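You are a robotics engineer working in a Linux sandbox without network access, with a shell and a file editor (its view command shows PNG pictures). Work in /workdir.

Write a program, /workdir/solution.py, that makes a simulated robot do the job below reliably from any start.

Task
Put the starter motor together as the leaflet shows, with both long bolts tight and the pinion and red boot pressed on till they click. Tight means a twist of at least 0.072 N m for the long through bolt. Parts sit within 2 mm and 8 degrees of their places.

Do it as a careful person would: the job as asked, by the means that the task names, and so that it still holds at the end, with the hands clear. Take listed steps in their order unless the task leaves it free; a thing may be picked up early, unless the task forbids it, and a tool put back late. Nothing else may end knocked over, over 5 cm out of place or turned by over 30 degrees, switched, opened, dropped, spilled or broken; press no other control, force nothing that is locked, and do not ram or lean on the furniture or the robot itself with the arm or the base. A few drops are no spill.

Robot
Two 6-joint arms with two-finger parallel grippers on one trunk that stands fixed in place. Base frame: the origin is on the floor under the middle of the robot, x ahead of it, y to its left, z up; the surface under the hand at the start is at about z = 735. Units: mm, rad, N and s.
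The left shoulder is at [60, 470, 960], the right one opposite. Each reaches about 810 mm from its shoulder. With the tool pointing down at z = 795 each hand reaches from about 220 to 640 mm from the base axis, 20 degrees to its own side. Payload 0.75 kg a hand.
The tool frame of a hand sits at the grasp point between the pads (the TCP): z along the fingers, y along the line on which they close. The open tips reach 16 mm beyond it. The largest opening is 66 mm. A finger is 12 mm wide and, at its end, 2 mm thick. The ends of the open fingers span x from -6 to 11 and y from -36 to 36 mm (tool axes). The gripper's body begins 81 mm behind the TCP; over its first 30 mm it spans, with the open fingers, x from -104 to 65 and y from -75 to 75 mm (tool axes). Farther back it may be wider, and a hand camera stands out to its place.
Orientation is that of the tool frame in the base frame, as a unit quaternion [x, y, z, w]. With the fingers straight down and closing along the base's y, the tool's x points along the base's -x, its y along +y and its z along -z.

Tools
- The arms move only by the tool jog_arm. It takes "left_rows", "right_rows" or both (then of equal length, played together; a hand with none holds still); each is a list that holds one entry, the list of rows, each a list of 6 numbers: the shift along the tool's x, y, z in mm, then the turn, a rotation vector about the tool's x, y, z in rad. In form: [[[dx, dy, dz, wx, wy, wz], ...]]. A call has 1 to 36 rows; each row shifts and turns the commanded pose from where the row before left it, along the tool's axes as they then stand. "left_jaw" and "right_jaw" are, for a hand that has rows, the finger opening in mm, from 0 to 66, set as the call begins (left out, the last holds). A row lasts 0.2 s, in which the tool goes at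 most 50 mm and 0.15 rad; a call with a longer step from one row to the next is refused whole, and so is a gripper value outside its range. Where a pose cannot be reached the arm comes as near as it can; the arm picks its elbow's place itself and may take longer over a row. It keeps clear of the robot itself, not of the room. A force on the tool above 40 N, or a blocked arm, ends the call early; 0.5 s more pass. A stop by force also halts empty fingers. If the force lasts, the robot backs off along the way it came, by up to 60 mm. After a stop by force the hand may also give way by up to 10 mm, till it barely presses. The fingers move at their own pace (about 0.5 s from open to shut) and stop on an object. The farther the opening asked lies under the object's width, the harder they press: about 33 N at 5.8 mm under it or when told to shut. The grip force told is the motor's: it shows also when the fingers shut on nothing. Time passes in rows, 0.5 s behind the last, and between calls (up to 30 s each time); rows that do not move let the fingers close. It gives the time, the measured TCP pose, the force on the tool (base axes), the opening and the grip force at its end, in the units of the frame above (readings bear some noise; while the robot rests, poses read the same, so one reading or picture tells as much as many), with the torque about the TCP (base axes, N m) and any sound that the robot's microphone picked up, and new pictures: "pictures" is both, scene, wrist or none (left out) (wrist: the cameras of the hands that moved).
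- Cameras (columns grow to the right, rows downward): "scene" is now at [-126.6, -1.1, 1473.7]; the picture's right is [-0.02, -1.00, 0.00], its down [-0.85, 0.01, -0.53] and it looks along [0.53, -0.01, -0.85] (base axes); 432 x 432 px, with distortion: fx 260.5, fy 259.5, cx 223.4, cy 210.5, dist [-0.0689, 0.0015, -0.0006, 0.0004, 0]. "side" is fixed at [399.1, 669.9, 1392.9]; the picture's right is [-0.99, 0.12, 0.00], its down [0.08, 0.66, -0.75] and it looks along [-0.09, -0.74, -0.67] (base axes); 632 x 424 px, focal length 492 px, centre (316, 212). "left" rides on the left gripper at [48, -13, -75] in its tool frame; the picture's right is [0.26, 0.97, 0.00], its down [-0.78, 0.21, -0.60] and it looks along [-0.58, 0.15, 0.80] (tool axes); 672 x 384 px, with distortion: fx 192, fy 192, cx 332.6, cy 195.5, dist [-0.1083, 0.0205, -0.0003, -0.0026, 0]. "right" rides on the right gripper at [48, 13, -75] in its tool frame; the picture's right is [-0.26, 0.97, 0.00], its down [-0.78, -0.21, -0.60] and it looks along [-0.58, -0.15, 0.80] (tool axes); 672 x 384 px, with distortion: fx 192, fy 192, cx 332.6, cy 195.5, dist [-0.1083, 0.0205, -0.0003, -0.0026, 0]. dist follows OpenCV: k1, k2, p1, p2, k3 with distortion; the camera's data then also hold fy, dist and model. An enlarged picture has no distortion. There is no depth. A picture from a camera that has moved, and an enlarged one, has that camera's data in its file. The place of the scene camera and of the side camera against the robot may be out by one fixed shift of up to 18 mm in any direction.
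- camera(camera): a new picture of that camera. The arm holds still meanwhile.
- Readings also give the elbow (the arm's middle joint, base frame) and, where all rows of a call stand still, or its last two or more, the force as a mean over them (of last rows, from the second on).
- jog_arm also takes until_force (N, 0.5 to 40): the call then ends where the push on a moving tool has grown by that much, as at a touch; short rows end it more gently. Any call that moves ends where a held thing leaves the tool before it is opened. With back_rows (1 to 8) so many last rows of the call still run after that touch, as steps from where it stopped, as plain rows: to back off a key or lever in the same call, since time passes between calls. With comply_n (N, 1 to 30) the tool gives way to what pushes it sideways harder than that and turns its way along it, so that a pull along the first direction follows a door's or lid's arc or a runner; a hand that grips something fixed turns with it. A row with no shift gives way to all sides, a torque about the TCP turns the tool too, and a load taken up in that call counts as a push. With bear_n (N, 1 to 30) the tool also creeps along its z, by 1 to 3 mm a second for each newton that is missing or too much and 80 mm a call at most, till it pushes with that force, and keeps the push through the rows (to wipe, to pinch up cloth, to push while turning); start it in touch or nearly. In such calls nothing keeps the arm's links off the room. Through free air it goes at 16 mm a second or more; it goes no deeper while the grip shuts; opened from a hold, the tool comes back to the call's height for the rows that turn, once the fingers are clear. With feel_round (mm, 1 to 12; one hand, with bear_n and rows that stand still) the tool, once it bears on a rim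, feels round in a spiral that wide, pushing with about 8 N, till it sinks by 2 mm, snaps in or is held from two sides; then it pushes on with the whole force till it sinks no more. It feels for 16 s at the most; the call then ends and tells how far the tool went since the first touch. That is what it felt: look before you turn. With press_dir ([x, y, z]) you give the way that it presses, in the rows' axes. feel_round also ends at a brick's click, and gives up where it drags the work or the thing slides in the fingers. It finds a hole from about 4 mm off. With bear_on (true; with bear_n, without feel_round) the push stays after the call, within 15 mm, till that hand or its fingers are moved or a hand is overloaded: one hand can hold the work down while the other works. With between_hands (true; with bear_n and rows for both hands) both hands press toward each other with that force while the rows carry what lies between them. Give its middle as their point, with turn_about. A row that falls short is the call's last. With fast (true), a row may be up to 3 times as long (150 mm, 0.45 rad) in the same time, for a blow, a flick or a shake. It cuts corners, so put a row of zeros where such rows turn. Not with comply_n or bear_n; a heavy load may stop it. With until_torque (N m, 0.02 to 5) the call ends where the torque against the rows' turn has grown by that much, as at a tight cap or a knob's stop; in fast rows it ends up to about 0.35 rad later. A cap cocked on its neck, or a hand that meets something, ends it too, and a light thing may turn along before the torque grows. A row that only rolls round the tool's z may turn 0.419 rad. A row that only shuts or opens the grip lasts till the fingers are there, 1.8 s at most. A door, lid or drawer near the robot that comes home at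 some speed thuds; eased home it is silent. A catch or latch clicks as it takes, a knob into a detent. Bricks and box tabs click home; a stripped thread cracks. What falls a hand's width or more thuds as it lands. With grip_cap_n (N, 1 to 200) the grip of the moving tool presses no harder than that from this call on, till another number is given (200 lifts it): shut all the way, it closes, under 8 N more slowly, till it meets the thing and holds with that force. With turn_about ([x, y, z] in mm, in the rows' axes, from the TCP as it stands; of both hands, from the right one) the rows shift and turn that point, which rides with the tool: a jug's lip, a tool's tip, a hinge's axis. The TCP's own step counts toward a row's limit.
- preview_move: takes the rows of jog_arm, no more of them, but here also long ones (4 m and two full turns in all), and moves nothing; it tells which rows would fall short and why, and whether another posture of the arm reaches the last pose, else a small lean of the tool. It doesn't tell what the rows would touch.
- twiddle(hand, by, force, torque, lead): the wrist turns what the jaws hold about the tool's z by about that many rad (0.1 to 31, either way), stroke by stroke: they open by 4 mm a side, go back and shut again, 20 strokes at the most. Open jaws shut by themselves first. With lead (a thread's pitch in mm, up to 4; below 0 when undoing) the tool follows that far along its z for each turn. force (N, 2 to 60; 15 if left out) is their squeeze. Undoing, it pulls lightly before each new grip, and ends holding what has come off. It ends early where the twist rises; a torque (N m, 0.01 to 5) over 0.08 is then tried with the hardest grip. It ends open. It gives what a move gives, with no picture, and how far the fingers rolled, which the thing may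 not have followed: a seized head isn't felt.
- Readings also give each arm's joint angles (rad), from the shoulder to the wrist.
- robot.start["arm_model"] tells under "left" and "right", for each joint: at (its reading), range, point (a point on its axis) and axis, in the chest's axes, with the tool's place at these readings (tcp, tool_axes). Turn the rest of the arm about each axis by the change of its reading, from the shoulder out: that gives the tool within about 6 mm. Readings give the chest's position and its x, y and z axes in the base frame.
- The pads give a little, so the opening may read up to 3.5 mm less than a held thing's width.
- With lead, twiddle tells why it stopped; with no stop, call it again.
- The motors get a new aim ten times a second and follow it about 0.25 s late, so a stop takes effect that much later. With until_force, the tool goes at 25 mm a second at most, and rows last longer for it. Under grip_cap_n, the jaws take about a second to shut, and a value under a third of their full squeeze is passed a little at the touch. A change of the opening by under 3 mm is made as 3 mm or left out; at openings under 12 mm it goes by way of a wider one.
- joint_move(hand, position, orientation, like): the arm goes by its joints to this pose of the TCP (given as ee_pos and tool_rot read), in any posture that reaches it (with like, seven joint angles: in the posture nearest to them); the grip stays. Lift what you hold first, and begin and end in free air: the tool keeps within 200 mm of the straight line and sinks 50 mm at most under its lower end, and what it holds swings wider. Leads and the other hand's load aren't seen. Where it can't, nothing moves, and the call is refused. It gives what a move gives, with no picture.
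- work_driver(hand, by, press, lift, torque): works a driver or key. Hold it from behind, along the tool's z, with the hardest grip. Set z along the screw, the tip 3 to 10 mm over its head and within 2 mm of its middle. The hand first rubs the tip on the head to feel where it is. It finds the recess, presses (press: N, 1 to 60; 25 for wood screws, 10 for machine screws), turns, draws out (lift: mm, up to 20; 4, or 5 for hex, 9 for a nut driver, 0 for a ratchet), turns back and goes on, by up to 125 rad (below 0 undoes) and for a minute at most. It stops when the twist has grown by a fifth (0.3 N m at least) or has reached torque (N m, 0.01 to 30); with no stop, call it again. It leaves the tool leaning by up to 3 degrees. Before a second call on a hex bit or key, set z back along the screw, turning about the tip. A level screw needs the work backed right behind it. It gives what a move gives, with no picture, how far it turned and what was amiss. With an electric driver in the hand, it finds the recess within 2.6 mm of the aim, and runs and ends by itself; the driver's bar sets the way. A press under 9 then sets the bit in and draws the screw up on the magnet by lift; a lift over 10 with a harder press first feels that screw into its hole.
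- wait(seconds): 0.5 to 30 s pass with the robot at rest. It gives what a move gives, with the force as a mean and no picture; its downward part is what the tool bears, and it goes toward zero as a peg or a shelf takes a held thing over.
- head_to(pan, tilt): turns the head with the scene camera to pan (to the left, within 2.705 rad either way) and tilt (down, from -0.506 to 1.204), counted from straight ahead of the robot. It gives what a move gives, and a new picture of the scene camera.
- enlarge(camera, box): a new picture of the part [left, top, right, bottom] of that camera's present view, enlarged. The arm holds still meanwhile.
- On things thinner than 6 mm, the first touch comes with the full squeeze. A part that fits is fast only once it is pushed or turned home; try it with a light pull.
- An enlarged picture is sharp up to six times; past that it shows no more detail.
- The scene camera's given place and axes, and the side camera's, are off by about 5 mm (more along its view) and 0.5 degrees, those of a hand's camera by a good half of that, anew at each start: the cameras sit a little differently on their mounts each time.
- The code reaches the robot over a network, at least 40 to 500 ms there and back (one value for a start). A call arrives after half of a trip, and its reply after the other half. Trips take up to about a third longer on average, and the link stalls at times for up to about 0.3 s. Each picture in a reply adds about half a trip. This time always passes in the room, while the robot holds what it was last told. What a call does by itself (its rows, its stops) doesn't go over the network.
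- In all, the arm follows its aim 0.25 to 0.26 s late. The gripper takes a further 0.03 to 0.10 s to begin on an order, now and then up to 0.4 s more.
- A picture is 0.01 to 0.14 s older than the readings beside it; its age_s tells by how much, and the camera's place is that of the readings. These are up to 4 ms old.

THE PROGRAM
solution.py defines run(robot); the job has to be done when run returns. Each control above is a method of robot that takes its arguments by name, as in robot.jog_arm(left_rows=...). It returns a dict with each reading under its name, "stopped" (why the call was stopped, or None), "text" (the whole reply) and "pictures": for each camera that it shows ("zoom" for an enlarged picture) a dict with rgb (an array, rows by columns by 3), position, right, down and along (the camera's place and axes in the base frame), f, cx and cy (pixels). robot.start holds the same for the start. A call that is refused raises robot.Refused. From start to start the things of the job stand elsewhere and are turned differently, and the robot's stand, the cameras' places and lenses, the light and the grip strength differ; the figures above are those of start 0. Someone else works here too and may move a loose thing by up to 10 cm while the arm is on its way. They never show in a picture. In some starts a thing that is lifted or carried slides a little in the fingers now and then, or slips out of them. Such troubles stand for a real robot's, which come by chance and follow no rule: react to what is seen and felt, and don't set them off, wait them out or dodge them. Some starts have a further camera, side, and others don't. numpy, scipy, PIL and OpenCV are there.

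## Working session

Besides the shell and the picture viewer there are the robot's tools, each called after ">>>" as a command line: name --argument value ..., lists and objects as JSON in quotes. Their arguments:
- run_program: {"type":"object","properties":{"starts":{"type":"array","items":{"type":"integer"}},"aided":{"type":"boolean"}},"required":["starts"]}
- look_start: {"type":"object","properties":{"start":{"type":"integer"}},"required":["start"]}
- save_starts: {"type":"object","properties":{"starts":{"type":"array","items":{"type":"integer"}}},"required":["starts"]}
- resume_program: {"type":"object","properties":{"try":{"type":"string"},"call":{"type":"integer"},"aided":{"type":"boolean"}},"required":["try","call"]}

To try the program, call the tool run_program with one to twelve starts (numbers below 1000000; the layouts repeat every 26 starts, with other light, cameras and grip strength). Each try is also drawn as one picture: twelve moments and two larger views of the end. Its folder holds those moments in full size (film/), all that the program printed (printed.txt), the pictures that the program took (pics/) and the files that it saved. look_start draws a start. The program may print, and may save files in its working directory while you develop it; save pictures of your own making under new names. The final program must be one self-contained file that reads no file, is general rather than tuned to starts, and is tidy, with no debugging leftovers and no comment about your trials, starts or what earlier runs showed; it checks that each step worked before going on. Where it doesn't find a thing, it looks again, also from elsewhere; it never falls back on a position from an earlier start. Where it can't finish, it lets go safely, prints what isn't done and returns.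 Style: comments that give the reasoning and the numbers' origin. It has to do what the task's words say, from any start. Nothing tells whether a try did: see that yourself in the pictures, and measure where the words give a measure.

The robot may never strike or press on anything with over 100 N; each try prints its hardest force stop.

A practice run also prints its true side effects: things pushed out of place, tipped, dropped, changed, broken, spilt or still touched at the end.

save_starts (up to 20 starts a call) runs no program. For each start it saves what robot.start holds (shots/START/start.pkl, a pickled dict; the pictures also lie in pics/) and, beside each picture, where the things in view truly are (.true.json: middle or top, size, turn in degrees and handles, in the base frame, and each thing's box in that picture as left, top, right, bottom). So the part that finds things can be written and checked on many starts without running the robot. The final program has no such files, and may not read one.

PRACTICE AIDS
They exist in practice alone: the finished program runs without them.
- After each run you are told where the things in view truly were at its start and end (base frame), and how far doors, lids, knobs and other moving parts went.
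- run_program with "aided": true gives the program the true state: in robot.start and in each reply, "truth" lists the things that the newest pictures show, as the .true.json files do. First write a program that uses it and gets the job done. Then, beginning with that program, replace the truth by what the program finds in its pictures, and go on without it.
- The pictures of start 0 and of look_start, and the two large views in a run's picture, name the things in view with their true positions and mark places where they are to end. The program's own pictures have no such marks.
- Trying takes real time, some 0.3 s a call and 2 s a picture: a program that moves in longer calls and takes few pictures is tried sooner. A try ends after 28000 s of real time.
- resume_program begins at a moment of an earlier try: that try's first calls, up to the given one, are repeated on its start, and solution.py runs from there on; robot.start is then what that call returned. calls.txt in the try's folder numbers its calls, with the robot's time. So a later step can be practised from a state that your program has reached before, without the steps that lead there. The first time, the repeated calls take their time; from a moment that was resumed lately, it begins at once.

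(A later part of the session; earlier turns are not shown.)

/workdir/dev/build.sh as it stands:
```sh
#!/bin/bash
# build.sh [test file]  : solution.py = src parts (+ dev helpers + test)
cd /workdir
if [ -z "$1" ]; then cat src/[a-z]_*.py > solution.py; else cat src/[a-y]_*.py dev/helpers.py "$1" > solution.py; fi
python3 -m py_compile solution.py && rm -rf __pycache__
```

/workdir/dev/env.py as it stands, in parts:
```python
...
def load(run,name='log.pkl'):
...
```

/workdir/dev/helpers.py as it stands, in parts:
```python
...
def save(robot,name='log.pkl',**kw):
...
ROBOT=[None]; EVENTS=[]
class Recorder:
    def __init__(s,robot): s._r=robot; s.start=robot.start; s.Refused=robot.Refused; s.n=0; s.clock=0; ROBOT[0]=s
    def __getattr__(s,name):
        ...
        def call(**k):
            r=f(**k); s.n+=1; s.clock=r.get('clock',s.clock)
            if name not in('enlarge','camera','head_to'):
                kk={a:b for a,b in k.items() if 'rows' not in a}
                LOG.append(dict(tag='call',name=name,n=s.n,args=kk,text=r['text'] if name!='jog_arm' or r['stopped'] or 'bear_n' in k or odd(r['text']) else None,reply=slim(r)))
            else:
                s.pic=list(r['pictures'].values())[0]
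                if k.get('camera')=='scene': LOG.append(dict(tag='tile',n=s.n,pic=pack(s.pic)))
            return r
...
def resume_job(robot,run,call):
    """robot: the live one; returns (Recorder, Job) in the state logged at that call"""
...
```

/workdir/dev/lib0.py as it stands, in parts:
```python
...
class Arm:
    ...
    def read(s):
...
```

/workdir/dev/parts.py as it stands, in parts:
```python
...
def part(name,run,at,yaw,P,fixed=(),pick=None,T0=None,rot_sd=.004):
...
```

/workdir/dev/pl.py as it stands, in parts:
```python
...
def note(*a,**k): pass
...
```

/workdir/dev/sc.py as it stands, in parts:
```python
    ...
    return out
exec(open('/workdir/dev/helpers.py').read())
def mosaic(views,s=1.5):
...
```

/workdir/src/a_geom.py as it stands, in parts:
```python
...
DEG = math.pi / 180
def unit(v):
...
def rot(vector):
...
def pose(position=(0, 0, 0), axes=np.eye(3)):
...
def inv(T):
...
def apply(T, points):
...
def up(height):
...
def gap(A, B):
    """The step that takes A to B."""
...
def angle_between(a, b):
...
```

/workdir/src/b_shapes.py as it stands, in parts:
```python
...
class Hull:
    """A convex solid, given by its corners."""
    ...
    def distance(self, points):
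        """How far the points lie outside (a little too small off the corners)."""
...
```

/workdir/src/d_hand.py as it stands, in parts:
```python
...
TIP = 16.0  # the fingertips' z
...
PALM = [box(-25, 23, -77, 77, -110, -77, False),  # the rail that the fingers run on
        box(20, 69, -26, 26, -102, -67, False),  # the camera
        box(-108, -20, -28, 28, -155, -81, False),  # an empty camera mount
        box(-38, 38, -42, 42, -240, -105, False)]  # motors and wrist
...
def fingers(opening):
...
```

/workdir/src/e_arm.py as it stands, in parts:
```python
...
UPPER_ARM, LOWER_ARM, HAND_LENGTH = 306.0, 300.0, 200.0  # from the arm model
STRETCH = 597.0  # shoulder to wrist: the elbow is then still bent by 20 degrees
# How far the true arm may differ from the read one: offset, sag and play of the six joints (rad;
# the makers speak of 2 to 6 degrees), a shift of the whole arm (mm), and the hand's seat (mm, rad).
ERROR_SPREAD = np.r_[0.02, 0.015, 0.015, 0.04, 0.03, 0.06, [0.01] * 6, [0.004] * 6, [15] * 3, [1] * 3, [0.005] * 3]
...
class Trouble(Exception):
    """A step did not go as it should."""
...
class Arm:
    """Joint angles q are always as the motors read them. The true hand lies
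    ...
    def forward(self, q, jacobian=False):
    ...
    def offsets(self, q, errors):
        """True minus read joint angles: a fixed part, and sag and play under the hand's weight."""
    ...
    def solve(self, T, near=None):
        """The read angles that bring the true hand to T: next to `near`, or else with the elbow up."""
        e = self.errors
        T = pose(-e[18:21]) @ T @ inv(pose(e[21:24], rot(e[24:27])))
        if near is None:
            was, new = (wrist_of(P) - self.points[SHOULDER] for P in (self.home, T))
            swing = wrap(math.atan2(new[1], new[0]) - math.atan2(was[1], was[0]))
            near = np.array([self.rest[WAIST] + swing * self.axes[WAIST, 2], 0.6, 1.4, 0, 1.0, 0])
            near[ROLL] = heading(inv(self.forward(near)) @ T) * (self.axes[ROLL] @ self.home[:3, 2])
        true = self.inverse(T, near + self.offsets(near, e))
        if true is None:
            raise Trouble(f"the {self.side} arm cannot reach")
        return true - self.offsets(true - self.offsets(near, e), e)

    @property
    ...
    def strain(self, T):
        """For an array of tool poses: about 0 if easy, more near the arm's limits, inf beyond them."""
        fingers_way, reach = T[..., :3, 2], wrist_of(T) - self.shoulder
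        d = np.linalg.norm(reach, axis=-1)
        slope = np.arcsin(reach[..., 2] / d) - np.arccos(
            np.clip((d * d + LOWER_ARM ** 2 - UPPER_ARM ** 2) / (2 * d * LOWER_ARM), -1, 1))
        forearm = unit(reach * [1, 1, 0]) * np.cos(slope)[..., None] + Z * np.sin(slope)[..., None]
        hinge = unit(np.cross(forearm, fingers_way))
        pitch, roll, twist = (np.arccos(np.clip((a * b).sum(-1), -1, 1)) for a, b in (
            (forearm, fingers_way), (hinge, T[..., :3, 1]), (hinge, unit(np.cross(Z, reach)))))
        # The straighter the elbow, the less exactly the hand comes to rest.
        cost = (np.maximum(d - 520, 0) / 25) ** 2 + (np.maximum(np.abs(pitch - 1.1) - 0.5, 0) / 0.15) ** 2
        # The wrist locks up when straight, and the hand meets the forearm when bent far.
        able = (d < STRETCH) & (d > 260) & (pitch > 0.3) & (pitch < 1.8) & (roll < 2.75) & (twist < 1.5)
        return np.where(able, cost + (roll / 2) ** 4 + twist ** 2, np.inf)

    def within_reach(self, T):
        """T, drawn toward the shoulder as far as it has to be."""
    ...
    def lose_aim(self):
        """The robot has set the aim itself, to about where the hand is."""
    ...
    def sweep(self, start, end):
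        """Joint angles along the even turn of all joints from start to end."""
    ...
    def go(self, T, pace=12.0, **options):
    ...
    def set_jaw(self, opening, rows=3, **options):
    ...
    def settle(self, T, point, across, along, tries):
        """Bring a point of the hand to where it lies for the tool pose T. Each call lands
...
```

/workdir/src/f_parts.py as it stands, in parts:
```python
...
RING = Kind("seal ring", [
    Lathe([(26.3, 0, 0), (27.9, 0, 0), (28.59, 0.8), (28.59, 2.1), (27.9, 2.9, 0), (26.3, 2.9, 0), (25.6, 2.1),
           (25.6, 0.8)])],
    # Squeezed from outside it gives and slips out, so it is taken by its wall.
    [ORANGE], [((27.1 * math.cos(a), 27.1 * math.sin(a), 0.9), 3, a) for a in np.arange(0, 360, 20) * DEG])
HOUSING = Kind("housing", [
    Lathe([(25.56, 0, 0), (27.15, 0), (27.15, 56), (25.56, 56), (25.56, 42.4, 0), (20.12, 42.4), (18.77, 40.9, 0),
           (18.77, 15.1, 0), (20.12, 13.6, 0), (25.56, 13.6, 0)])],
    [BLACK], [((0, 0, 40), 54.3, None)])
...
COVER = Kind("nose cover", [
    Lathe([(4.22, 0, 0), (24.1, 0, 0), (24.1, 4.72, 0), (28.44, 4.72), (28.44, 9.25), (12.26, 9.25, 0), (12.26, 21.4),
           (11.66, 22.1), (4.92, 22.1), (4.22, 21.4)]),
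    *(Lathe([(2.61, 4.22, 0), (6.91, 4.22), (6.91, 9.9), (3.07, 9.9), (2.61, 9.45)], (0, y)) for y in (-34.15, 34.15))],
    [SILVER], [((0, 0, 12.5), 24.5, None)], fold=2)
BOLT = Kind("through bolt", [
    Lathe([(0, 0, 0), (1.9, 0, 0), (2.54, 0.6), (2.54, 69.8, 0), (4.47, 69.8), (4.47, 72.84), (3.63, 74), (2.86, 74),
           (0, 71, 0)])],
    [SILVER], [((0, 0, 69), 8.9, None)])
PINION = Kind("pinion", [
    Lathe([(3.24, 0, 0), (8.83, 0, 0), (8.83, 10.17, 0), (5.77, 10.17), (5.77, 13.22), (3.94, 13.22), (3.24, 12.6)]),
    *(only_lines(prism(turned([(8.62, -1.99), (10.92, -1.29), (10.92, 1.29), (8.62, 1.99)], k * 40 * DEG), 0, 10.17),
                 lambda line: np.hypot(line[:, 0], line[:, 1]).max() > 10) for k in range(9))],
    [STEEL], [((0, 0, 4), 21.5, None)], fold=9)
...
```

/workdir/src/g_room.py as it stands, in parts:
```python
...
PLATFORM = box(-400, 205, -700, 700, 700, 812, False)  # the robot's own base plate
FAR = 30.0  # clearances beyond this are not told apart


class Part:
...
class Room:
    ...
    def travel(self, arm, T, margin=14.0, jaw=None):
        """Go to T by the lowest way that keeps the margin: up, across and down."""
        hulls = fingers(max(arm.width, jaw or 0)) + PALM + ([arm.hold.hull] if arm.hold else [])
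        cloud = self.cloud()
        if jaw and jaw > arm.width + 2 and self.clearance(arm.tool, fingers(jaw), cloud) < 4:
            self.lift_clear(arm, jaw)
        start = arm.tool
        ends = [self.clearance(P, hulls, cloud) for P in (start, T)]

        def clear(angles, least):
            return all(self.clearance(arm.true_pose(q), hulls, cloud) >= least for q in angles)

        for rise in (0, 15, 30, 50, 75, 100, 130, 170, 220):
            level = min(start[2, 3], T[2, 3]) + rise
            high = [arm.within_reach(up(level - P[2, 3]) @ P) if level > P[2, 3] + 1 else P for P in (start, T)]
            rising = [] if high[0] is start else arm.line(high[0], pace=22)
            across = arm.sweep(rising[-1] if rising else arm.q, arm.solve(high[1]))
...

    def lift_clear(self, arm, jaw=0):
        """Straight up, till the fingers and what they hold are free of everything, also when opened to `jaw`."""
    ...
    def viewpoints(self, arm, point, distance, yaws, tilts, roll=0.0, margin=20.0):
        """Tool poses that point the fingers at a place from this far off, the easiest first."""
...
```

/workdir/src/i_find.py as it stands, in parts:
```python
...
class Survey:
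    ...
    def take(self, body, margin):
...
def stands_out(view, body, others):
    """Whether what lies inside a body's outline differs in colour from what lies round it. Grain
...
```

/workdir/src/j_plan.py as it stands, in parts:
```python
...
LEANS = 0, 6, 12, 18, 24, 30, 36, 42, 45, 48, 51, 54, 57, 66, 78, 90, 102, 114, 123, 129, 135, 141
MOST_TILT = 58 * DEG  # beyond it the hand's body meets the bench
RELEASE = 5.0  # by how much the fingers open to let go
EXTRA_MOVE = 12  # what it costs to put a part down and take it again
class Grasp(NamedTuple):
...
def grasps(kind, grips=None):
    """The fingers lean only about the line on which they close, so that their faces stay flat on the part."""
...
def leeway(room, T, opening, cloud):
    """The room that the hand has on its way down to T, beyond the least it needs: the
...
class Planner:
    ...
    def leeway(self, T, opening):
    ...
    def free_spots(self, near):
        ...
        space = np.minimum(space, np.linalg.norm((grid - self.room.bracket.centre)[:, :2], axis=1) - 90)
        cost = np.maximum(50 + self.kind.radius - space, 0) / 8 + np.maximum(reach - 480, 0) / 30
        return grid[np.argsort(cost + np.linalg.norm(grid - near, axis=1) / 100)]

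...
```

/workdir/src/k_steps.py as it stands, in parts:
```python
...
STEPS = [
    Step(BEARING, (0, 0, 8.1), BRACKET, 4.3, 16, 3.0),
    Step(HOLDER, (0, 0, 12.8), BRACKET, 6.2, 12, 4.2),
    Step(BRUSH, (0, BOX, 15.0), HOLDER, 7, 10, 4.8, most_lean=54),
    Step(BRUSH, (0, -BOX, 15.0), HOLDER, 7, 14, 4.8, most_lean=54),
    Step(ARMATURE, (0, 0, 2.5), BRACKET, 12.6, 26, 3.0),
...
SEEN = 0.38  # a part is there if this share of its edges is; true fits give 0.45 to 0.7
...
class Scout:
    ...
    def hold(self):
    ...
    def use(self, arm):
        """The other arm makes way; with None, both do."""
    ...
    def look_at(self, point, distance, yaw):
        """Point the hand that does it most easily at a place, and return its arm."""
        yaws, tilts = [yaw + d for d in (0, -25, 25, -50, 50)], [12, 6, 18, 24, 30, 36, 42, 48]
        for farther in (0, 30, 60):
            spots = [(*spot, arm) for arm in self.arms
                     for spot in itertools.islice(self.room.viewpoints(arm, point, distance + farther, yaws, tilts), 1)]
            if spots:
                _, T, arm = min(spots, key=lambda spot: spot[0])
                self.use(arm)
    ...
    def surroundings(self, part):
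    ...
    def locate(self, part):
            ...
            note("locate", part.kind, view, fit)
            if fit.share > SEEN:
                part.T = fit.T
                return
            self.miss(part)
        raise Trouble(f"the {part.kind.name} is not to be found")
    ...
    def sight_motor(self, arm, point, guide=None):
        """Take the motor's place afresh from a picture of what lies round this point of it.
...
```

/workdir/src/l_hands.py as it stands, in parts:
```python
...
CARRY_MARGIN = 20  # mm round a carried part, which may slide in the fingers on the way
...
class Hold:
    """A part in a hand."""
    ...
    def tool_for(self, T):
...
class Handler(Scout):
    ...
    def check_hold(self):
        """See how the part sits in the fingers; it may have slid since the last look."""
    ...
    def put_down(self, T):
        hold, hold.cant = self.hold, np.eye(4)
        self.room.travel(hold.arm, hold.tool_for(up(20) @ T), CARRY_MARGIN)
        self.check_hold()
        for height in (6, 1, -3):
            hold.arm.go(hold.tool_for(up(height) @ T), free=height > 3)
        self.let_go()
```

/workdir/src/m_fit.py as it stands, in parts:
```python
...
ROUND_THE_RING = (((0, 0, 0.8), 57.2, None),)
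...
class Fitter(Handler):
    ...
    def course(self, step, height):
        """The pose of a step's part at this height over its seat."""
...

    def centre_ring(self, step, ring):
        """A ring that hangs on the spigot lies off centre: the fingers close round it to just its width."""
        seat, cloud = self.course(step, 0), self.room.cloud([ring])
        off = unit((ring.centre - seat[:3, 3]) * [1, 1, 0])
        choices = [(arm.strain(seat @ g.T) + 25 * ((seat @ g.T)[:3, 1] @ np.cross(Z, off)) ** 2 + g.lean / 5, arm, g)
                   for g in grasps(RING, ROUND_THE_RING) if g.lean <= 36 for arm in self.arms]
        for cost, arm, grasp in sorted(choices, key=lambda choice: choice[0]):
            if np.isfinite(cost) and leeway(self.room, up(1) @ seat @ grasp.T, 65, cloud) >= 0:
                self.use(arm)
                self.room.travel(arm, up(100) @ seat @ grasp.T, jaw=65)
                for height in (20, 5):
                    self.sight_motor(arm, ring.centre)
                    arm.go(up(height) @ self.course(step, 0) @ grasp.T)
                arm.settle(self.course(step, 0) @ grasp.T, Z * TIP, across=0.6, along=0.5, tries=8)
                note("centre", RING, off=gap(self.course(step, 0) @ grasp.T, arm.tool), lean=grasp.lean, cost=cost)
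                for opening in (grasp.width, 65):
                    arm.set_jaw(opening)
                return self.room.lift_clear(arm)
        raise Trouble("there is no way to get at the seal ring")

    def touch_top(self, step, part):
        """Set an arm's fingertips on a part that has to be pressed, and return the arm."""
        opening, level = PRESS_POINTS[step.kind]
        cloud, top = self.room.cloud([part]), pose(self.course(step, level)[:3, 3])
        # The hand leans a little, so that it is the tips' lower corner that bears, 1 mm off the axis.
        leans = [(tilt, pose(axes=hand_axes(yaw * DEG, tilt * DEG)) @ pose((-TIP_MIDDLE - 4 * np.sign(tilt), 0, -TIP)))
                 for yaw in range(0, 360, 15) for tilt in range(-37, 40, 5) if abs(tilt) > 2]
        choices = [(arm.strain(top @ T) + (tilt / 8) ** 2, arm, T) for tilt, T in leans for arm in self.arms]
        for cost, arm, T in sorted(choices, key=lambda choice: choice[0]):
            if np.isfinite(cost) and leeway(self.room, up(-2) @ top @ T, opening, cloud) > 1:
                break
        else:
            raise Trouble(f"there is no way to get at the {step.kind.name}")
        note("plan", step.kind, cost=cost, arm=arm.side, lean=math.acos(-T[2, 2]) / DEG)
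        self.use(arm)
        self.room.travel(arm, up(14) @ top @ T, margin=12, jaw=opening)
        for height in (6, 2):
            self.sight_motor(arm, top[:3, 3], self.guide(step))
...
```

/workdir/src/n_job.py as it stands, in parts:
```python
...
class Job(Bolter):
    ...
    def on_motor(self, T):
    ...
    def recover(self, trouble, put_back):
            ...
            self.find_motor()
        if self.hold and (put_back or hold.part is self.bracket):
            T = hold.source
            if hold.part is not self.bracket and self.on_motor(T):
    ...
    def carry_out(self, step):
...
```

```bash
cd /workdir; cat > /tmp/q.py <<'E'
exec(open('/workdir/dev/rd.py').read().split("if __name__")[0])
d=pickle.load(open('/workdir/runs/056_start32/log.pkl','rb'))
class R: start=d['start']
a=Arm(R,'right')
S=[e['state'] for e in d['log'] if e['tag']=='note' and e['n']==357 and 'state' in e][-1]
vars(a).update(S['arms'][1]); h=S['hold']['rest']
a.take([e for e in d['log'] if e['tag']=='call' and e['n']==359][0]['reply'])
T=up(20)@h['source']@inv(h['in_tool'])
for z in (0,15,30,50,75):
    W=a.sweep(a.q,a.solve(up(z)@T)); print(z,len(W),W[-1])
for q in W[::3]: P=a.forward(q); print(q,P[:3,3],P[:3,2])
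E
python3 /tmp/q.py; grep -n "^360\|^354" -A0 runs/056_start32/calls.txt; python3 - <<'E'
import pickle
d=pickle.load(open('/workdir/runs/056_start32/log.pkl','rb'))
print([e['text'][880:] for e in d['log'] if e['tag']=='call' and e['n']==360])
E
```

```text
0 37 [ 0.53  0.92  1.29  0.37  1.67 -2.78]
15 37 [ 0.53  0.88  1.29  0.37  1.7  -2.77]
30 37 [ 0.53  0.85  1.3   0.37  1.72 -2.76]
50 37 [ 0.53  0.81  1.3   0.37  1.76 -2.75]
75 37 [ 0.53  0.77  1.29  0.38  1.81 -2.72]
[0.23 0.67 1.67 0.72 1.25 0.67] [ 414.9  -257.66  801.54] [-0.41  0.54 -0.73]
[0.26 0.68 1.64 0.69 1.3  0.4 ] [ 409.83 -251.45  805.39] [-0.45  0.51 -0.73]
[0.28 0.69 1.6  0.66 1.34 0.1 ] [ 404.36 -245.41  809.57] [-0.49  0.48 -0.73]
[ 0.31  0.7   1.57  0.63  1.39 -0.19] [ 398.93 -239.96  813.8 ] [-0.53  0.44 -0.72]
[ 0.34  0.71  1.54  0.6   1.44 -0.48] [ 393.58 -235.08  818.12] [-0.57  0.39 -0.72]
[ 0.36  0.71  1.51  0.57  1.49 -0.78] [ 388.36 -230.72  822.53] [-0.6   0.35 -0.72]
[ 0.39  0.72  1.47  0.54  1.54 -1.07] [ 383.32 -226.81  827.07] [-0.63  0.3  -0.71]
[ 0.41  0.73  1.44  0.51  1.58 -1.37] [ 378.48 -223.31  831.75] [-0.66  0.25 -0.71]
[ 0.44  0.74  1.41  0.48  1.63 -1.66] [ 373.87 -220.15  836.59] [-0.68  0.19 -0.71]
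[ 0.47  0.75  1.38  0.45  1.68 -1.95] [ 369.5  -217.27  841.61] [-0.7   0.14 -0.7 ]
[ 0.49  0.76  1.35  0.42  1.73 -2.25] [ 365.37 -214.6   846.84] [-0.71  0.08 -0.7 ]
[ 0.52  0.76  1.31  0.4   1.78 -2.54] [ 361.47 -212.09  852.28] [-0.72  0.02 -0.69]
[ 0.53  0.77  1.29  0.38  1.81 -2.72] [ 359.14 -210.58  855.8 ] [-0.73 -0.01 -0.69]
354:354 949.7 s jog_arm
--
360:360 962.7 s jog_arm
['[[1.0, 0.0001, 0.0001], [-0.0001, 1.0, -0.0001], [-0.0001, 0.0001, 1.0]]\nhead pan, tilt: [0.002, 0.899]\nstops so far: 1, the hardest at 40 N\nstopped in row 16 (right hand): the force on the tool passed its limit at 40 N (the readings are from after the stop); the commanded pose is now the measured one']
```

```bash
cd /workdir; cat >> /tmp/q.py <<'E'
print()
for z in (100,130,170,220):
    try: print(z,a.solve(a.within_reach(up(z)@T)))
    except Trouble as e: print(z,e)
room=Room(); room.board=S['board']; room.clutter=S['clutter']; room.walls+=[Hull(c,False) for c in S['walls']]
room.parts+=[Part(s.kind) for s in STEPS]
for p,s in zip(room.parts,S['parts']): vars(p).update(s)
H=a.hold=Hold.__new__(Hold); vars(H).update(h,arm=a,part=room.parts[S['hold']['part']],grasp=Grasp(*S['hold']['grasp']))
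tall=np.vstack([apply(room.bracket.T@pose(s.seat),s.kind.cloud) for s in STEPS if s.kind in (HOUSING,COVER,BOLT,PINION)])
cloud=room.cloud; room.cloud=lambda without=(): np.vstack([cloud(without),tall])
def follow(W,**k):
    for q in W[:20]: P=a.forward(q); print(q,P[:3,3],P[:3,2])
    print(W[-1],len(W))
a.follow=follow
room.travel(a,H.tool_for(up(20)@h['source']),20)
E
python3 /tmp/q.py | tail -27
```

```text
[ 0.53  0.77  1.29  0.38  1.81 -2.72] [ 359.14 -210.58  855.8 ] [-0.73 -0.01 -0.69]

100 [ 0.53  0.73  1.28  0.38  1.86 -2.7 ]
130 [ 0.53  0.68  1.25  0.39  1.92 -2.67]
170 [ 0.53  0.64  1.2   0.41  2.02 -2.63]
220 [ 0.53  0.6   1.09  0.45  2.14 -2.56]
[0.23 0.66 1.67 0.72 1.26 0.72] [ 415.65 -258.59  808.24] [-0.4   0.55 -0.73]
[0.23 0.62 1.67 0.71 1.28 0.75] [ 415.72 -258.57  822.75] [-0.4   0.55 -0.73]
[0.23 0.59 1.67 0.7  1.31 0.77] [ 415.8  -258.54  840.89] [-0.4   0.55 -0.73]
[0.23 0.56 1.66 0.7  1.33 0.79] [ 415.86 -258.52  852.49] [-0.4   0.55 -0.73]
[0.23 0.55 1.66 0.7  1.34 0.8 ] [ 415.88 -258.51  856.85] [-0.4   0.55 -0.73]
[0.23 0.56 1.66 0.69 1.35 0.76] [ 415.18 -257.71  856.78] [-0.41  0.54 -0.73]
[0.24 0.56 1.65 0.69 1.36 0.68] [ 413.77 -256.12  856.64] [-0.42  0.53 -0.73]
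[0.25 0.57 1.64 0.68 1.37 0.59] [ 412.02 -254.17  856.47] [-0.43  0.52 -0.73]
[0.26 0.57 1.63 0.67 1.38 0.49] [ 410.26 -252.28  856.31] [-0.45  0.51 -0.73]
[0.27 0.58 1.62 0.66 1.4  0.39] [ 408.5  -250.44  856.15] [-0.46  0.5  -0.73]
[0.27 0.58 1.61 0.65 1.41 0.29] [ 406.75 -248.64  855.99] [-0.48  0.49 -0.73]
[0.28 0.59 1.6  0.64 1.42 0.2 ] [ 405.   -246.9   855.84] [-0.49  0.47 -0.73]
[0.29 0.6  1.59 0.63 1.43 0.1 ] [ 403.26 -245.2   855.69] [-0.5   0.46 -0.73]
[ 0.3   0.6   1.58  0.62  1.45 -0.  ] [ 401.52 -243.54  855.55] [-0.51  0.45 -0.73]
[ 0.31  0.61  1.57  0.61  1.46 -0.1 ] [ 399.79 -241.93  855.42] [-0.53  0.43 -0.73]
[ 0.32  0.61  1.56  0.61  1.47 -0.2 ] [ 398.07 -240.36  855.29] [-0.54  0.42 -0.73]
[ 0.32  0.62  1.55  0.6   1.49 -0.29] [ 396.36 -238.84  855.17] [-0.55  0.41 -0.73]
[ 0.33  0.63  1.54  0.59  1.5  -0.39] [ 394.67 -237.35  855.05] [-0.56  0.39 -0.73]
[ 0.34  0.63  1.53  0.58  1.51 -0.49] [ 392.98 -235.91  854.95] [-0.57  0.38 -0.73]
[ 0.35  0.64  1.52  0.57  1.52 -0.59] [ 391.31 -234.51  854.85] [-0.58  0.36 -0.73]
[ 0.53  0.92  1.29  0.37  1.67 -2.78] 49
```

```bash
cd /workdir; python3 - <<'E'
def sub(p,a,b):
    s=open(p).read(); assert s.count(a)==1,(p,a,s.count(a)); open(p,'w').write(s.replace(a,b))
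# --- arm: joint limits
sub('src/e_arm.py','''STRETCH = 597.0  # shoulder to wrist: the elbow is then still bent by 20 degrees
''','''STRETCH = 597.0  # shoulder to wrist: the elbow is then still bent by 20 degrees
LEAST_RISE = 10 * DEG  # of the upper arm: the shoulder's range ends at 8.7 degrees
''')
sub('src/e_arm.py','''        if true is None:
            raise Trouble(f"the {self.side} arm cannot reach")
        return true - self.offsets(true - self.offsets(near, e), e)
''','''        q = None if true is None else true - self.offsets(true - self.offsets(near, e), e)
        if q is None or (q < self.limits[:, 0]).any() or (q > self.limits[:, 1]).any():
            raise Trouble(f"the {self.side} arm cannot reach")
        return q
''')
sub('src/e_arm.py','''        slope = np.arcsin(reach[..., 2] / d) - np.arccos(
            np.clip((d * d + LOWER_ARM ** 2 - UPPER_ARM ** 2) / (2 * d * LOWER_ARM), -1, 1))
''','''        rise, slope = (np.arcsin(reach[..., 2] / d) + way * np.arccos(np.clip((d * d + a * a - b * b) / (2 * d * a), -1, 1))
                       for way, a, b in ((1, UPPER_ARM, LOWER_ARM), (-1, LOWER_ARM, UPPER_ARM)))
''')
sub('src/e_arm.py','''        able = (d < STRETCH) & (d > 260) & (pitch > 0.3) & (pitch < 1.8) & (roll < 2.75) & (twist < 1.5)
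''','''        able = (d < STRETCH) & (d > 260) & (rise > LEAST_RISE) & (pitch > 0.3) & (pitch < 1.8) & (roll < 2.75) & (twist < 1.5)
''')
# --- travel: guard, and a rise that cannot be reached is just no way
sub('src/g_room.py','''        hulls = fingers(max(arm.width, jaw or 0)) + PALM + ([arm.hold.hull] if arm.hold else [])
        cloud = self.cloud()
''','''        # Only the hand's shape is checked, so the forearm has to stay above it.
        if angle_between(T[:3, 2], -Z) > MOST_TILT + 10 * DEG:
            raise Trouble(f"the {arm.side} hand would have to lie too flat")
        hulls = fingers(max(arm.width, jaw or 0)) + PALM + ([arm.hold.hull] if arm.hold else [])
        cloud = self.cloud()
''')
sub('src/g_room.py','''FAR = 30.0  # clearances beyond this are not told apart
''','''FAR = 30.0  # clearances beyond this are not told apart
MOST_TILT = 58 * DEG  # of a hand that grips something; beyond it the hand's body meets the bench
''')
sub('src/j_plan.py','''MOST_TILT = 58 * DEG  # beyond it the hand's body meets the bench
''','')
# --- free spots
sub('src/j_plan.py','''        cost = np.maximum(50 + self.kind.radius - space, 0) / 8 + np.maximum(reach - 480, 0) / 30
''','''        space = np.min([space, *(wall.distance(grid) - 30 for wall in self.room.walls)], axis=0)
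        cost = np.maximum(50 + self.kind.radius - space, 0) / 8 + np.maximum(reach - 480, 0) / 30 + np.maximum(340 - reach, 0) / 8
''')
# --- look_at fallback; colour check
sub('src/k_steps.py','''        yaws, tilts = [yaw + d for d in (0, -25, 25, -50, 50)], [12, 6, 18, 24, 30, 36, 42, 48]
        for farther in (0, 30, 60):
            spots = [(*spot, arm) for arm in self.arms
                     for spot in itertools.islice(self.room.viewpoints(arm, point, distance + farther, yaws, tilts), 1)]
''','''        usual = [yaw + d for d in (0, -25, 25, -50, 50)], [12, 6, 18, 24, 30, 36, 42, 48]
        unusual = [yaw + d for d in range(0, 360, 30)], [12, 0, 24, 36, 48, -12, -24]
        for (yaws, tilts), farther in itertools.product((usual, unusual), (0, 30, 60)):
            spots = [(*spot, arm) for arm in self.arms
                     for spot in itertools.islice(self.room.viewpoints(arm, point, distance + farther, yaws, tilts), 1)]
''')
sub('src/k_steps.py','''            if fit.share > SEEN:
                part.T = fit.T
                return
''','''            if fit.share > SEEN and stands_out(view, (part.kind.solids, fit.T), self.surroundings(part)):
                part.T = fit.T
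                return
''')
# --- put_down goes on with what it knows
sub('src/l_hands.py','''        self.room.travel(hold.arm, hold.tool_for(up(20) @ T), CARRY_MARGIN)
        self.check_hold()
''','''        self.room.travel(hold.arm, hold.tool_for(up(20) @ T), CARRY_MARGIN)
        # Even if it is not seen, it is better set down than let fall.
        with contextlib.suppress(Trouble):
            self.check_hold()
''')
sub('src/n_job.py','''        if self.hold and (put_back or hold.part is self.bracket):
''','''        # Only a grasp that was chosen for a seat in the motor is of further use.
        if self.hold and (put_back or hold.part is self.bracket or not self.on_motor(hold.target)):
''')
E
sed -n 1,60p dev/pl.py; python3 dev/rd.py 47 26 330-380 | cut -c1-200
```

```text
exec(open('/workdir/dev/sc.py').read())
from layouts import things
class Rb: pass
def note(*a,**k): pass
for s in map(int,sys.argv[1:]):
    r=Rb(); r.start=pickle.load(open(f'shots/{s}/start.pkl','rb')); job=Job(r); room=job.room
    P=true_parts(things(s)); room.parts=P; job.bracket=[p for p in P if p.kind is BRACKET][0]; job.bracket.in_motor=np.eye(4); room.board=job.bracket.T@pose([-27,0,0])
    room.clutter=apply(room.board,box(-122,-88,-165,-48,0,33).cloud(5))
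    out=[]; t0=time.time(); last=[None]
    def pick(part,plan): last[0]=part; out.append(part.kind.name.split()[-1][:3]+':%s%d/%.0f%s'%(plan.arm.side[0],plan.grasp.lean,plan.cost,'m'*(plan.grasp.slack<5)))
    def put(T): last[0].T=T; out[-1]='*'+out[-1]
    job.pick=pick; job.put_down=put; job.locate=lambda p:None
    job.set_bracket()
    if hasattr(job,'gather'): job.gather()
    for st in STEPS:
        c=[p for p in P if p.kind is st.kind and p.in_motor is None]
        if not c: continue
        p=max(c,key=lambda p:p.centre[1])
        try:
            job.fetch(p)
            if float(out[-1].split('/')[1].strip('m'))<12 and not out[-1].endswith('m') and not (len(out)>1 and out[-2].startswith('*'+out[-1][:3])): out.pop()
        except Trouble as e: out.append(st.kind.name+':NONE')
        p.in_motor=pose(st.seat); p.T=job.bracket.T@p.in_motor
    print(s,*out,'%.0fs'%(time.time()-t0),flush=True)
330 539s hold ring [0.1 -0.3 -0.5|0.4 -0.2 0.1] 0.57
331 539s motor brack [-0.5 -0.4 0.6|-0.0 0.5 -0.1] 0.48
334 546s hold ring [0.0 -0.0 0.1|0.2 0.1 0.1] 0.59
335 546s motor brack [0.4 0.0 -0.0|-0.1 -0.2 -0.2] 0.45
337 550s hold ring [0.1 -0.3 -1.4|0.7 -2.2 -0.0] 0.61
338 550s motor brack [0.1 0.1 -0.2|-0.1 -0.1 0.2] 0.44
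345 561s settled ring [0.2 0.3 -0.1] 13.20
354 583s motor brack [0.3 -0.4 0.2|0.6 0.4 0.4] 0.46
355 583s inspect ring [-1.8 -1.2 1.5|1.4 0.7 0.2] free=[2.9 -1.8 4.0|-9.0 6.3 0.1] free_share=0.42 0.34
357 590s motor brack [0.0 0.2 -0.5|-0.1 -0.6 -0.2] 0.42
358 590s inspect ring [0.9 -3.3 4.6|1.1 -1.4 0.1] free=[3.8 0.8 3.0|-2.4 2.8 -0.5] free_share=0.33 0.33
```

```bash
cd /workdir; python3 - <<'E'
p='src/m_fit.py'; s=open(p).read()
old=s[s.index("    def centre_ring("):s.index("    def touch_top(")]
new='''    def centre_ring(self, step, ring):
        """A ring that hangs on the spigot lies off centre, and by 3 mm off its outer side dips below the
        flange. One finger scoops that side up and in; then both close round the ring to just its width."""
        seat, cloud = self.course(step, 0), self.room.cloud([ring])
        off = (ring.centre - seat[:3, 3]) * [1, 1, 0]
        way, beyond = unit(off), np.clip(np.linalg.norm(off) - 2, 0, 4)
        across = np.cross(Z, way)

        def scoop(T):
            """T, shifted toward the ring and tipped about its far fingertip."""
            far_tip = T[:3, 3] + TIP * T[:3, 2] - 33 * way
            return pose(far_tip + beyond * way, rot(across * beyond / 66)) @ pose(-far_tip) @ T

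        choices = [(arm.strain(seat @ g.T) + 25 * ((seat @ g.T)[:3, 1] @ across) ** 2 + g.lean / 5, arm, g)
                   for g in grasps(RING, ROUND_THE_RING) if g.lean <= 36 for arm in self.arms]
        for cost, arm, grasp in sorted(choices, key=lambda choice: choice[0]):
            T = seat @ grasp.T
            if np.isfinite(cost) and all(leeway(self.room, up(1) @ P, 66, cloud) >= 0 for P in (T, scoop(T))):
                break
        else:
            raise Trouble("there is no way to get at the seal ring")
        self.use(arm)
        self.room.travel(arm, up(100) @ T, jaw=66)
        for height in (20, 9):
            self.sight_motor(arm, ring.centre)
            T = self.course(step, 0) @ grasp.T
            arm.go(up(height) @ scoop(T))
        if beyond > 0.5:
            arm.settle(scoop(T), Z * TIP, across=0.7, along=0.6, tries=8)
            arm.go(pose(Z * 0.5 - 2.5 * way) @ T, pace=2, free=False)
        arm.settle(T, Z * TIP, across=0.6, along=0.5, tries=8)
        note("centre", RING, off=gap(T, arm.tool), lean=grasp.lean, cost=cost, ring=off)
        for opening in (grasp.width, 66):
            arm.set_jaw(opening)
        self.room.lift_clear(arm)

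'''
open(p,'w').write(s.replace(old,new))
E
cat > dev/x3.py <<'E'
def run(robot):
    robot,job=resume_job(robot,'047_start26',345)
    d=pickle.load(open('/workdir/runs/047_start26/log.pkl','rb'))
    now=robot._r.start; robot.n=358
    for a in job.arms: a.take(now); a.lose_aim()
    ring=job.hold.part; ring.T=job.hold.T; job.hold.arm.hold=None
    for p in job.room.parts: p.mishaps=[]
    robot.limit=robot.n+150
    try:
        job.carry_out(STEPS[5]); note('end'); print('DONE')
    except Trouble as e: print('GAVE UP',e)
    except Exception as e: print(traceback.format_exc()[-700:])
    save(robot); print('cpu %.0f'%time.process_time())
E
python3 - <<'E'
p='/workdir/dev/helpers.py'; s=open(p).read()
s=s.replace("s.n=0; s.clock=0; ROBOT[0]=s","s.n=0; s.clock=0; s.limit=1800; ROBOT[0]=s")
s=s.replace("            r=f(**k); s.n+=1;","            if s.n>s.limit: raise RuntimeError('call limit')\n            r=f(**k); s.n+=1;")
open(p,'w').write(s)
E
sed -n 356,362p runs/047_start26/calls.txt; tail -3 runs/047_start26/calls.txt; cat runs/047_start26/printed.txt | tail -5; (python3 dev/pl.py 0 1 2 3 4 5 6 7 8 9 10 11 12 > /tmp/o1 2>&1 &); python3 dev/pl.py 13 14 15 16 17 18 19 20 21 22 23 24 25; sleep 20; cat /tmp/o1
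```

```text
356 589.7 s jog_arm
357 589.8 s enlarge
358 591.2 s enlarge
359 597.3 s jog_arm
360 597.4 s enlarge
361 597.5 s enlarge
362 597.6 s enlarge
917 1398.5 s enlarge
918 1398.6 s enlarge
919 1405.1 s jog_arm
Setback: the seal ring is not to be found.
Setback: the seal ring is not to be found.
Setback: the seal ring is not to be found.
GAVE UP fitting the seal ring the seal ring is not to be found
cpu 384
Traceback (most recent call last):
  File "/workdir/dev/pl.py", line 20, in <module>
    job.fetch(p)
    ~~~~~~~~~^^^
  File "/workdir/src/m_fit.py", line 67, in fetch
    detour = (not plan or plan.cost > AWKWARD) and planner.detour((part.centre + self.bracket.centre) / 2, *wish)
                                                   ~~~~~~~~~~~~~~^^^^^^^^^^^^^^^^^^^^^^^^^^^^^^^^^^^^^^^^^^^^^^^^
  File "/workdir/src/j_plan.py", line 158, in detour
    for spot in self.free_spots(near):
                ~~~~~~~~~~~~~~~^^^^^^
  File "/workdir/src/j_plan.py", line 141, in free_spots
    space = np.minimum(space, np.linalg.norm((grid - self.room.bracket.centre)[:, :2], axis=1) - 90)
                                                     ^^^^^^^^^^^^^^^^^^^^^^^^
  File "/workdir/src/g_room.py", line 27, in centre
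    return apply(self.T, self.kind.middle)
  File "/workdir/src/a_geom.py", line 46, in apply
    return np.asarray(points, float) @ T[:3, :3].T + T[:3, 3]
                                       ~^^^^^^^^
TypeError: 'NoneType' object is not subscriptableTraceback (most recent call last):
  File "/workdir/dev/pl.py", line 20, in <module>
    job.fetch(p)
    ~~~~~~~~~^^^
  File "/workdir/src/m_fit.py", line 67, in fetch
    detour = (not plan or plan.cost > AWKWARD) and planner.detour((part.centre + self.bracket.centre) / 2, *wish)
                                                   ~~~~~~~~~~~~~~^^^^^^^^^^^^^^^^^^^^^^^^^^^^^^^^^^^^^^^^^^^^^^^^
  File "/workdir/src/j_plan.py", line 158, in detour
    for spot in self.free_spots(near):
                ~~~~~~~~~~~~~~~^^^^^^
  File "/workdir/src/j_plan.py", line 141, in free_spots
    space = np.minimum(space, np.linalg.norm((grid - self.room.bracket.centre)[:, :2], axis=1) - 90)
                                                     ^^^^^^^^^^^^^^^^^^^^^^^^
  File "/workdir/src/g_room.py", line 27, in centre
    return apply(self.T, self.kind.middle)
  File "/workdir/src/a_geom.py", line 46, in apply
    return np.asarray(points, float) @ T[:3, :3].T + T[:3, 3]
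                                       ~^^^^^^^^
TypeError: 'NoneType' object is not subscriptable
```

```bash
cd /workdir; sed -i 's/job.bracket=\[p for p in P if p.kind is BRACKET\]\[0\];/room.bracket=job.bracket=[p for p in P if p.kind is BRACKET][0];/; s/job.locate=lambda p:None/job.use=lambda a:None; room.travel=lambda *a,**k:None; job.locate=lambda p:job.look_at(np.r_[p.centre[:2], apply(p.T, p.kind.outline)[:, 2].max()],45,0)/' dev/pl.py; (python3 dev/pl.py 0 1 2 3 4 5 6 7 8 9 10 11 12 > /tmp/o1 2>&1 &); python3 dev/pl.py 13 14 15 16 17 18 19 20 21 22 23 24 25; sleep 25; cat /tmp/o1; dev/build.sh dev/x3.py
```

```text
13 *bru:l18/15 bru:r6/1 rin:l30/17 hou:r42/14 *boo:r90/38 *boo:r51/15 boo:r18/2 41s
14 *bra:r12/0 *boo:r42/21 boo:r18/2 18s
15 *boo:l90/40 *boo:l51/14 boo:l18/2 35s
16 bru:l24/16 *boo:r90/39 *boo:r51/15 boo:r18/3 25s
17 *bra:r12/0 pin:r12/15m *boo:r90/39 *boo:r48/16 boo:r18/2 38s
18 bol:r36/12 *boo:l123/56m *boo:l45/13 boo:l12/2 43s
19 *boo:l45/15 boo:l18/2 16s
20 *arm:l102/27 arm:r48/9 *boo:r102/41 *boo:l51/13 boo:r18/2 38s
21 arm:l42/15 hou:l42/13 *boo:r45/22m boo:r18/2 19s
22 *boo:r90/39 *boo:r42/18 boo:r18/2 28s
23 *boo:l57/35m boo:l24/6 20s
24 bru:r24/11m *boo:r102/38 *boo:r57/14 boo:r18/2 32s
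25 *bra:l12/1 *boo:r45/24m boo:r18/2 15s
0 *bra:r12/0 *boo:l90/37 *boo:l48/15 boo:l18/2 39s
1 *boo:r45/16 boo:r12/2 17s
2 *bra:l12/1 *boo:r90/39 *boo:r48/17 boo:r18/2 28s
3 *boo:r90/42 *boo:l51/14 boo:r24/3 29s
4 *bra:r12/0 *boo:r48/24m boo:l18/3 24s
5 *bru:l18/3 bru:r12/1 hou:l45/15 *boo:r45/21m boo:r18/2 20s
6 *bra:l18/2 *boo:l90/39 *boo:l51/14 boo:l18/2 41s
7 *boo:r51/28m boo:l18/3 21s
8 *bra:l18/1 *bru:l102/14 bru:l51/12 bru:r42/14 arm:l48/12 *boo:l123/59m *boo:l42/15 boo:l18/2 32s
9 *bra:l12/1 *hou:l30/4 hou:l6/0 pin:l0/13 *boo:r102/39 *boo:r51/17 boo:r24/5 39s
10 *boo:r42/12 boo:r18/2 17s
11 *boo:l102/46m *boo:l51/14 boo:l18/2 34s
12 *bra:l12/1 *boo:r102/46 *boo:r51/15 boo:r18/2 27s
```

>>> resume_program --try "047_start26" --call 358

```text
start 26: the program ran to its end; ended at 800 s after 151 calls; force stops 0; side effects: none; picture: runs/057_start26/film.png
truly, at the start (base frame, mm): starter end bracket middle [412.0, -30.0, 756.0], turned -90.0 degrees; ball bearing middle [355.0, 70.0, 756.0], turned -90.0 degrees; brown brush holder middle [355.0, 145.0, 758.0], turned -90.0 degrees; carbon brush middle [484.0, -100.0, 751.0], turned 160.0 degrees; carbon brush middle [507.0, 285.0, 741.0], turned 46.0 degrees; starter armature middle [515.0, 226.0, 795.0], turned 148.0 degrees; red seal ring middle [355.0, 225.0, 754.0], turned -90.0 degrees; black magnet housing middle [356.0, 310.0, 763.0], turned -54.0 degrees; brass shim middle [355.0, -125.0, 754.0], turned -90.0 degrees; starter nose cover middle [393.0, -205.0, 756.0], turned 12.0 degrees; long through bolt middle [485.0, -235.0, 782.0], turned -90.0 degrees; long through bolt middle [485.0, -285.0, 782.0], turned -90.0 degrees; steel pinion middle [557.0, 29.0, 741.0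], turned 46.0 degrees; red terminal boot middle [323.0, 74.0, 752.0], turned -171.0 degrees; green cross screwdriver middle [280.0, -180.0, 760.0], turned -90.0 degrees; starter parts board middle [385.0, -30.0, 765.0], turned -90.0 degrees
truly, at the end (base frame, mm): starter end bracket middle [379.0, -15.0, 756.0], turned -90.0 degrees; ball bearing middle [377.0, -15.0, 756.0], turned -62.0 degrees; brown brush holder middle [377.0, -15.0, 763.0], turned -91.0 degrees; carbon brush middle [378.0, -1.0, 766.0], turned 90.0 degrees; carbon brush middle [377.0, -30.0, 766.0], turned 88.0 degrees; starter armature middle [378.0, -15.0, 798.0], turned 119.0 degrees; red seal ring middle [383.0, -16.0, 762.0], turned -117.0 degrees; black magnet housing middle [356.0, 310.0, 763.0], turned -54.0 degrees; brass shim middle [355.0, -125.0, 754.0], turned -90.0 degrees; starter nose cover middle [393.0, -205.0, 756.0], turned 12.0 degrees; steel pinion middle [557.0, 29.0, 741.0], turned 46.0 degrees; red terminal boot middle [322.0, 74.0, 753.0], turned 171.0 degrees; yellow patch lead middle [514.0, -515.0, 737.0]; red patch lead middle [514.0, -645.0, 737.0]; yellow plug middle [609.0, -479.0, 741.0], turned -90.0 degrees; yellow plug middle [609.0, -551.0, 741.0], turned -90.0 degrees
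Setback: the seal ring is not to be found.
ile "solution.py", line 2039, in fetch
    self.locate(part)
    ~~~~~~~~~~~^^^^^^
  File "solution.py", line 1766, in locate
    self.search(part)
    ~~~~~~~~~~~^^^^^^
  File "solution.py", line 1734, in search
    survey = Survey(overview(self.robot, arm.side, view))
                    ~~~~~~~~^^^^^^^^^^^^^^^^^^^^^^^^^^^^
  File "solution.py", line 1234, in overview
    tiles.append(View(robot.enlarge(camera=camera, box=frame)["pictures"]["zoom"], whole.T))
                      ~~~~~~~~~~~~~^^^^^^^^^^^^^^^^^^^^^^^^^^
  File "solution.py", line 2514, in call
    if s.n>s.limit: raise RuntimeError('call limit')
                    ^^^^^^^^^^^^^^^^^^^^^^^^^^^^^^^^
RuntimeError: call limit

cpu 68
```

```bash
cd /workdir; rm -f /tmp/a.png; python3 dev/rd.py 57 26 350-400 inspect | cut -c1-200
```

```text
363 600s locate ring 0.03
```

View /tmp/a.png

```text
The path /tmp/a.png does not exist. Please provide a valid path.
```

```bash
cd /workdir; python3 - <<'E'
p='dev/x3.py'; s=open(p).read()
s=s.replace("""    for a in job.arms: a.take(now); a.lose_aim()
    ring=job.hold.part; ring.T=job.hold.T; job.hold.arm.hold=None
""","""    ring=job.hold.part; ring.T=job.hold.T; job.hold.arm.hold=None
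    for a in job.arms: a.take(now); a.lose_aim()
""").replace('robot.n+150','robot.n+110')
open(p,'w').write(s)
E
python3 - <<'E'
import pickle
d=pickle.load(open('/workdir/runs/057_start26/log.pkl','rb'))
print([ (e['n'],e['name']) for e in d['log'] if e['tag']=='call'][:3])
E
dev/build.sh dev/x3.py
```

```text
[(359, 'joint_move'), (360, 'jog_arm'), (361, 'joint_move')]
```

>>> resume_program --try "047_start26" --call 358

```text
start 26: the program ran to its end; ended at 641 s after 28 calls; force stops 0; side effects: none; picture: runs/058_start26/film.png
truly, at the start (base frame, mm): starter end bracket middle [412.0, -30.0, 756.0], turned -90.0 degrees; ball bearing middle [355.0, 70.0, 756.0], turned -90.0 degrees; brown brush holder middle [355.0, 145.0, 758.0], turned -90.0 degrees; carbon brush middle [484.0, -100.0, 751.0], turned 160.0 degrees; carbon brush middle [507.0, 285.0, 741.0], turned 46.0 degrees; starter armature middle [515.0, 226.0, 795.0], turned 148.0 degrees; red seal ring middle [355.0, 225.0, 754.0], turned -90.0 degrees; black magnet housing middle [356.0, 310.0, 763.0], turned -54.0 degrees; brass shim middle [355.0, -125.0, 754.0], turned -90.0 degrees; starter nose cover middle [393.0, -205.0, 756.0], turned 12.0 degrees; long through bolt middle [485.0, -235.0, 782.0], turned -90.0 degrees; long through bolt middle [485.0, -285.0, 782.0], turned -90.0 degrees; steel pinion middle [557.0, 29.0, 741.0], turned 46.0 degrees; red terminal boot middle [323.0, 74.0, 752.0], turned -171.0 degrees; green cross screwdriver middle [280.0, -180.0, 760.0], turned -90.0 degrees; starter parts board middle [385.0, -30.0, 765.0], turned -90.0 degrees
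truly, at the end (base frame, mm): starter end bracket middle [379.0, -14.0, 756.0], turned -90.0 degrees; ball bearing middle [377.0, -14.0, 756.0], turned -62.0 degrees; brown brush holder middle [376.0, -14.0, 763.0], turned -90.0 degrees; carbon brush middle [377.0, 1.0, 766.0], turned 90.0 degrees; carbon brush middle [376.0, -29.0, 766.0], turned 90.0 degrees; starter armature middle [377.0, -14.0, 798.0], turned 119.0 degrees; red seal ring middle [377.0, -15.0, 757.0], turned -108.0 degrees; black magnet housing middle [356.0, 310.0, 763.0], turned -54.0 degrees; brass shim middle [355.0, -125.0, 754.0], turned -90.0 degrees; starter nose cover middle [393.0, -205.0, 756.0], turned 12.0 degrees; steel pinion middle [557.0, 29.0, 741.0], turned 46.0 degrees; red terminal boot middle [322.0, 74.0, 753.0], turned 171.0 degrees; starter parts board middle [385.0, -30.0, 765.0], turned -90.0 degrees; green cross screwdriver middle [280.0, -180.0, 760.0], turned -90.0 degrees; orange work shirt middle [589.0, 495.0, 781.0], its own corners (two of the hem, then the upper outer ends) [[549.0, 535.0, 737.0], [483.0, 461.0, 737.0], [605.0, 435.0, 736.0], [513.0, 602.0, 736.0]], the middle of its top edge [590.0, 497.0, 737.0], 12% lying open; starter leaflet middle [700.0, -78.0, 868.0], turned -94.0 degrees
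Setback: the right arm stopped: stopped in row 3 (right hand): the held thing left the tool; the commanded pose is now the measured one.
DONE
cpu 10
```

```bash
cd /workdir; rm -f /tmp/a.png; python3 dev/rd.py 58 26 350-400 inspect | cut -c1-260
```

```text
361 597s motor brack [0.3 -0.6 0.2|0.7 0.4 0.4] 0.47
362 597s inspect ring [-1.7 -1.5 3.4|0.4 -1.5 -0.2] free=[5.5 -0.6 4.6|0.8 12.9 0.5] free_share=0.61 0.34
364 603s motor brack [0.4 0.4 -0.6|-0.2 -0.6 -0.2] 0.42
365 603s inspect ring [0.9 -3.0 4.2|1.3 -1.2 -0.0] free=[5.6 -1.0 5.0|0.9 13.0 -0.5] free_share=0.61 0.35
367 611s motor brack [-0.2 -0.3 0.2|-0.0 0.6 0.3] 0.49
369 615s motor brack [-0.0 0.1 -0.1|-0.2 -0.4 -0.1] 0.51
380 634s centre ring [-0.8 0.2 0.1|0.0 0.2 -0.1] lean=24 cost=14.29 ring=[5.9 -1.0 0.0]
381 jog_arm {'right_jaw': 57.2} ['stopped in row 3 (right hand): the held thing left the tool; the commanded pose is now the measured one']
381 636s trouble  why=the right arm stopped: stopped in row 3 (right hand): the held thing left the tool; the commanded pose is now the measured one
385 640s motor brack [-0.1 0.7 -0.1|-0.4 -0.1 -0.1] 0.50
386 640s inspect ring [0.4 -0.4 0.4|-0.0 0.0 0.0] free=[0.4 -0.4 0.4|-0.0 0.0 0.0] free_share=0.60 0.61
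386 640s end  
```

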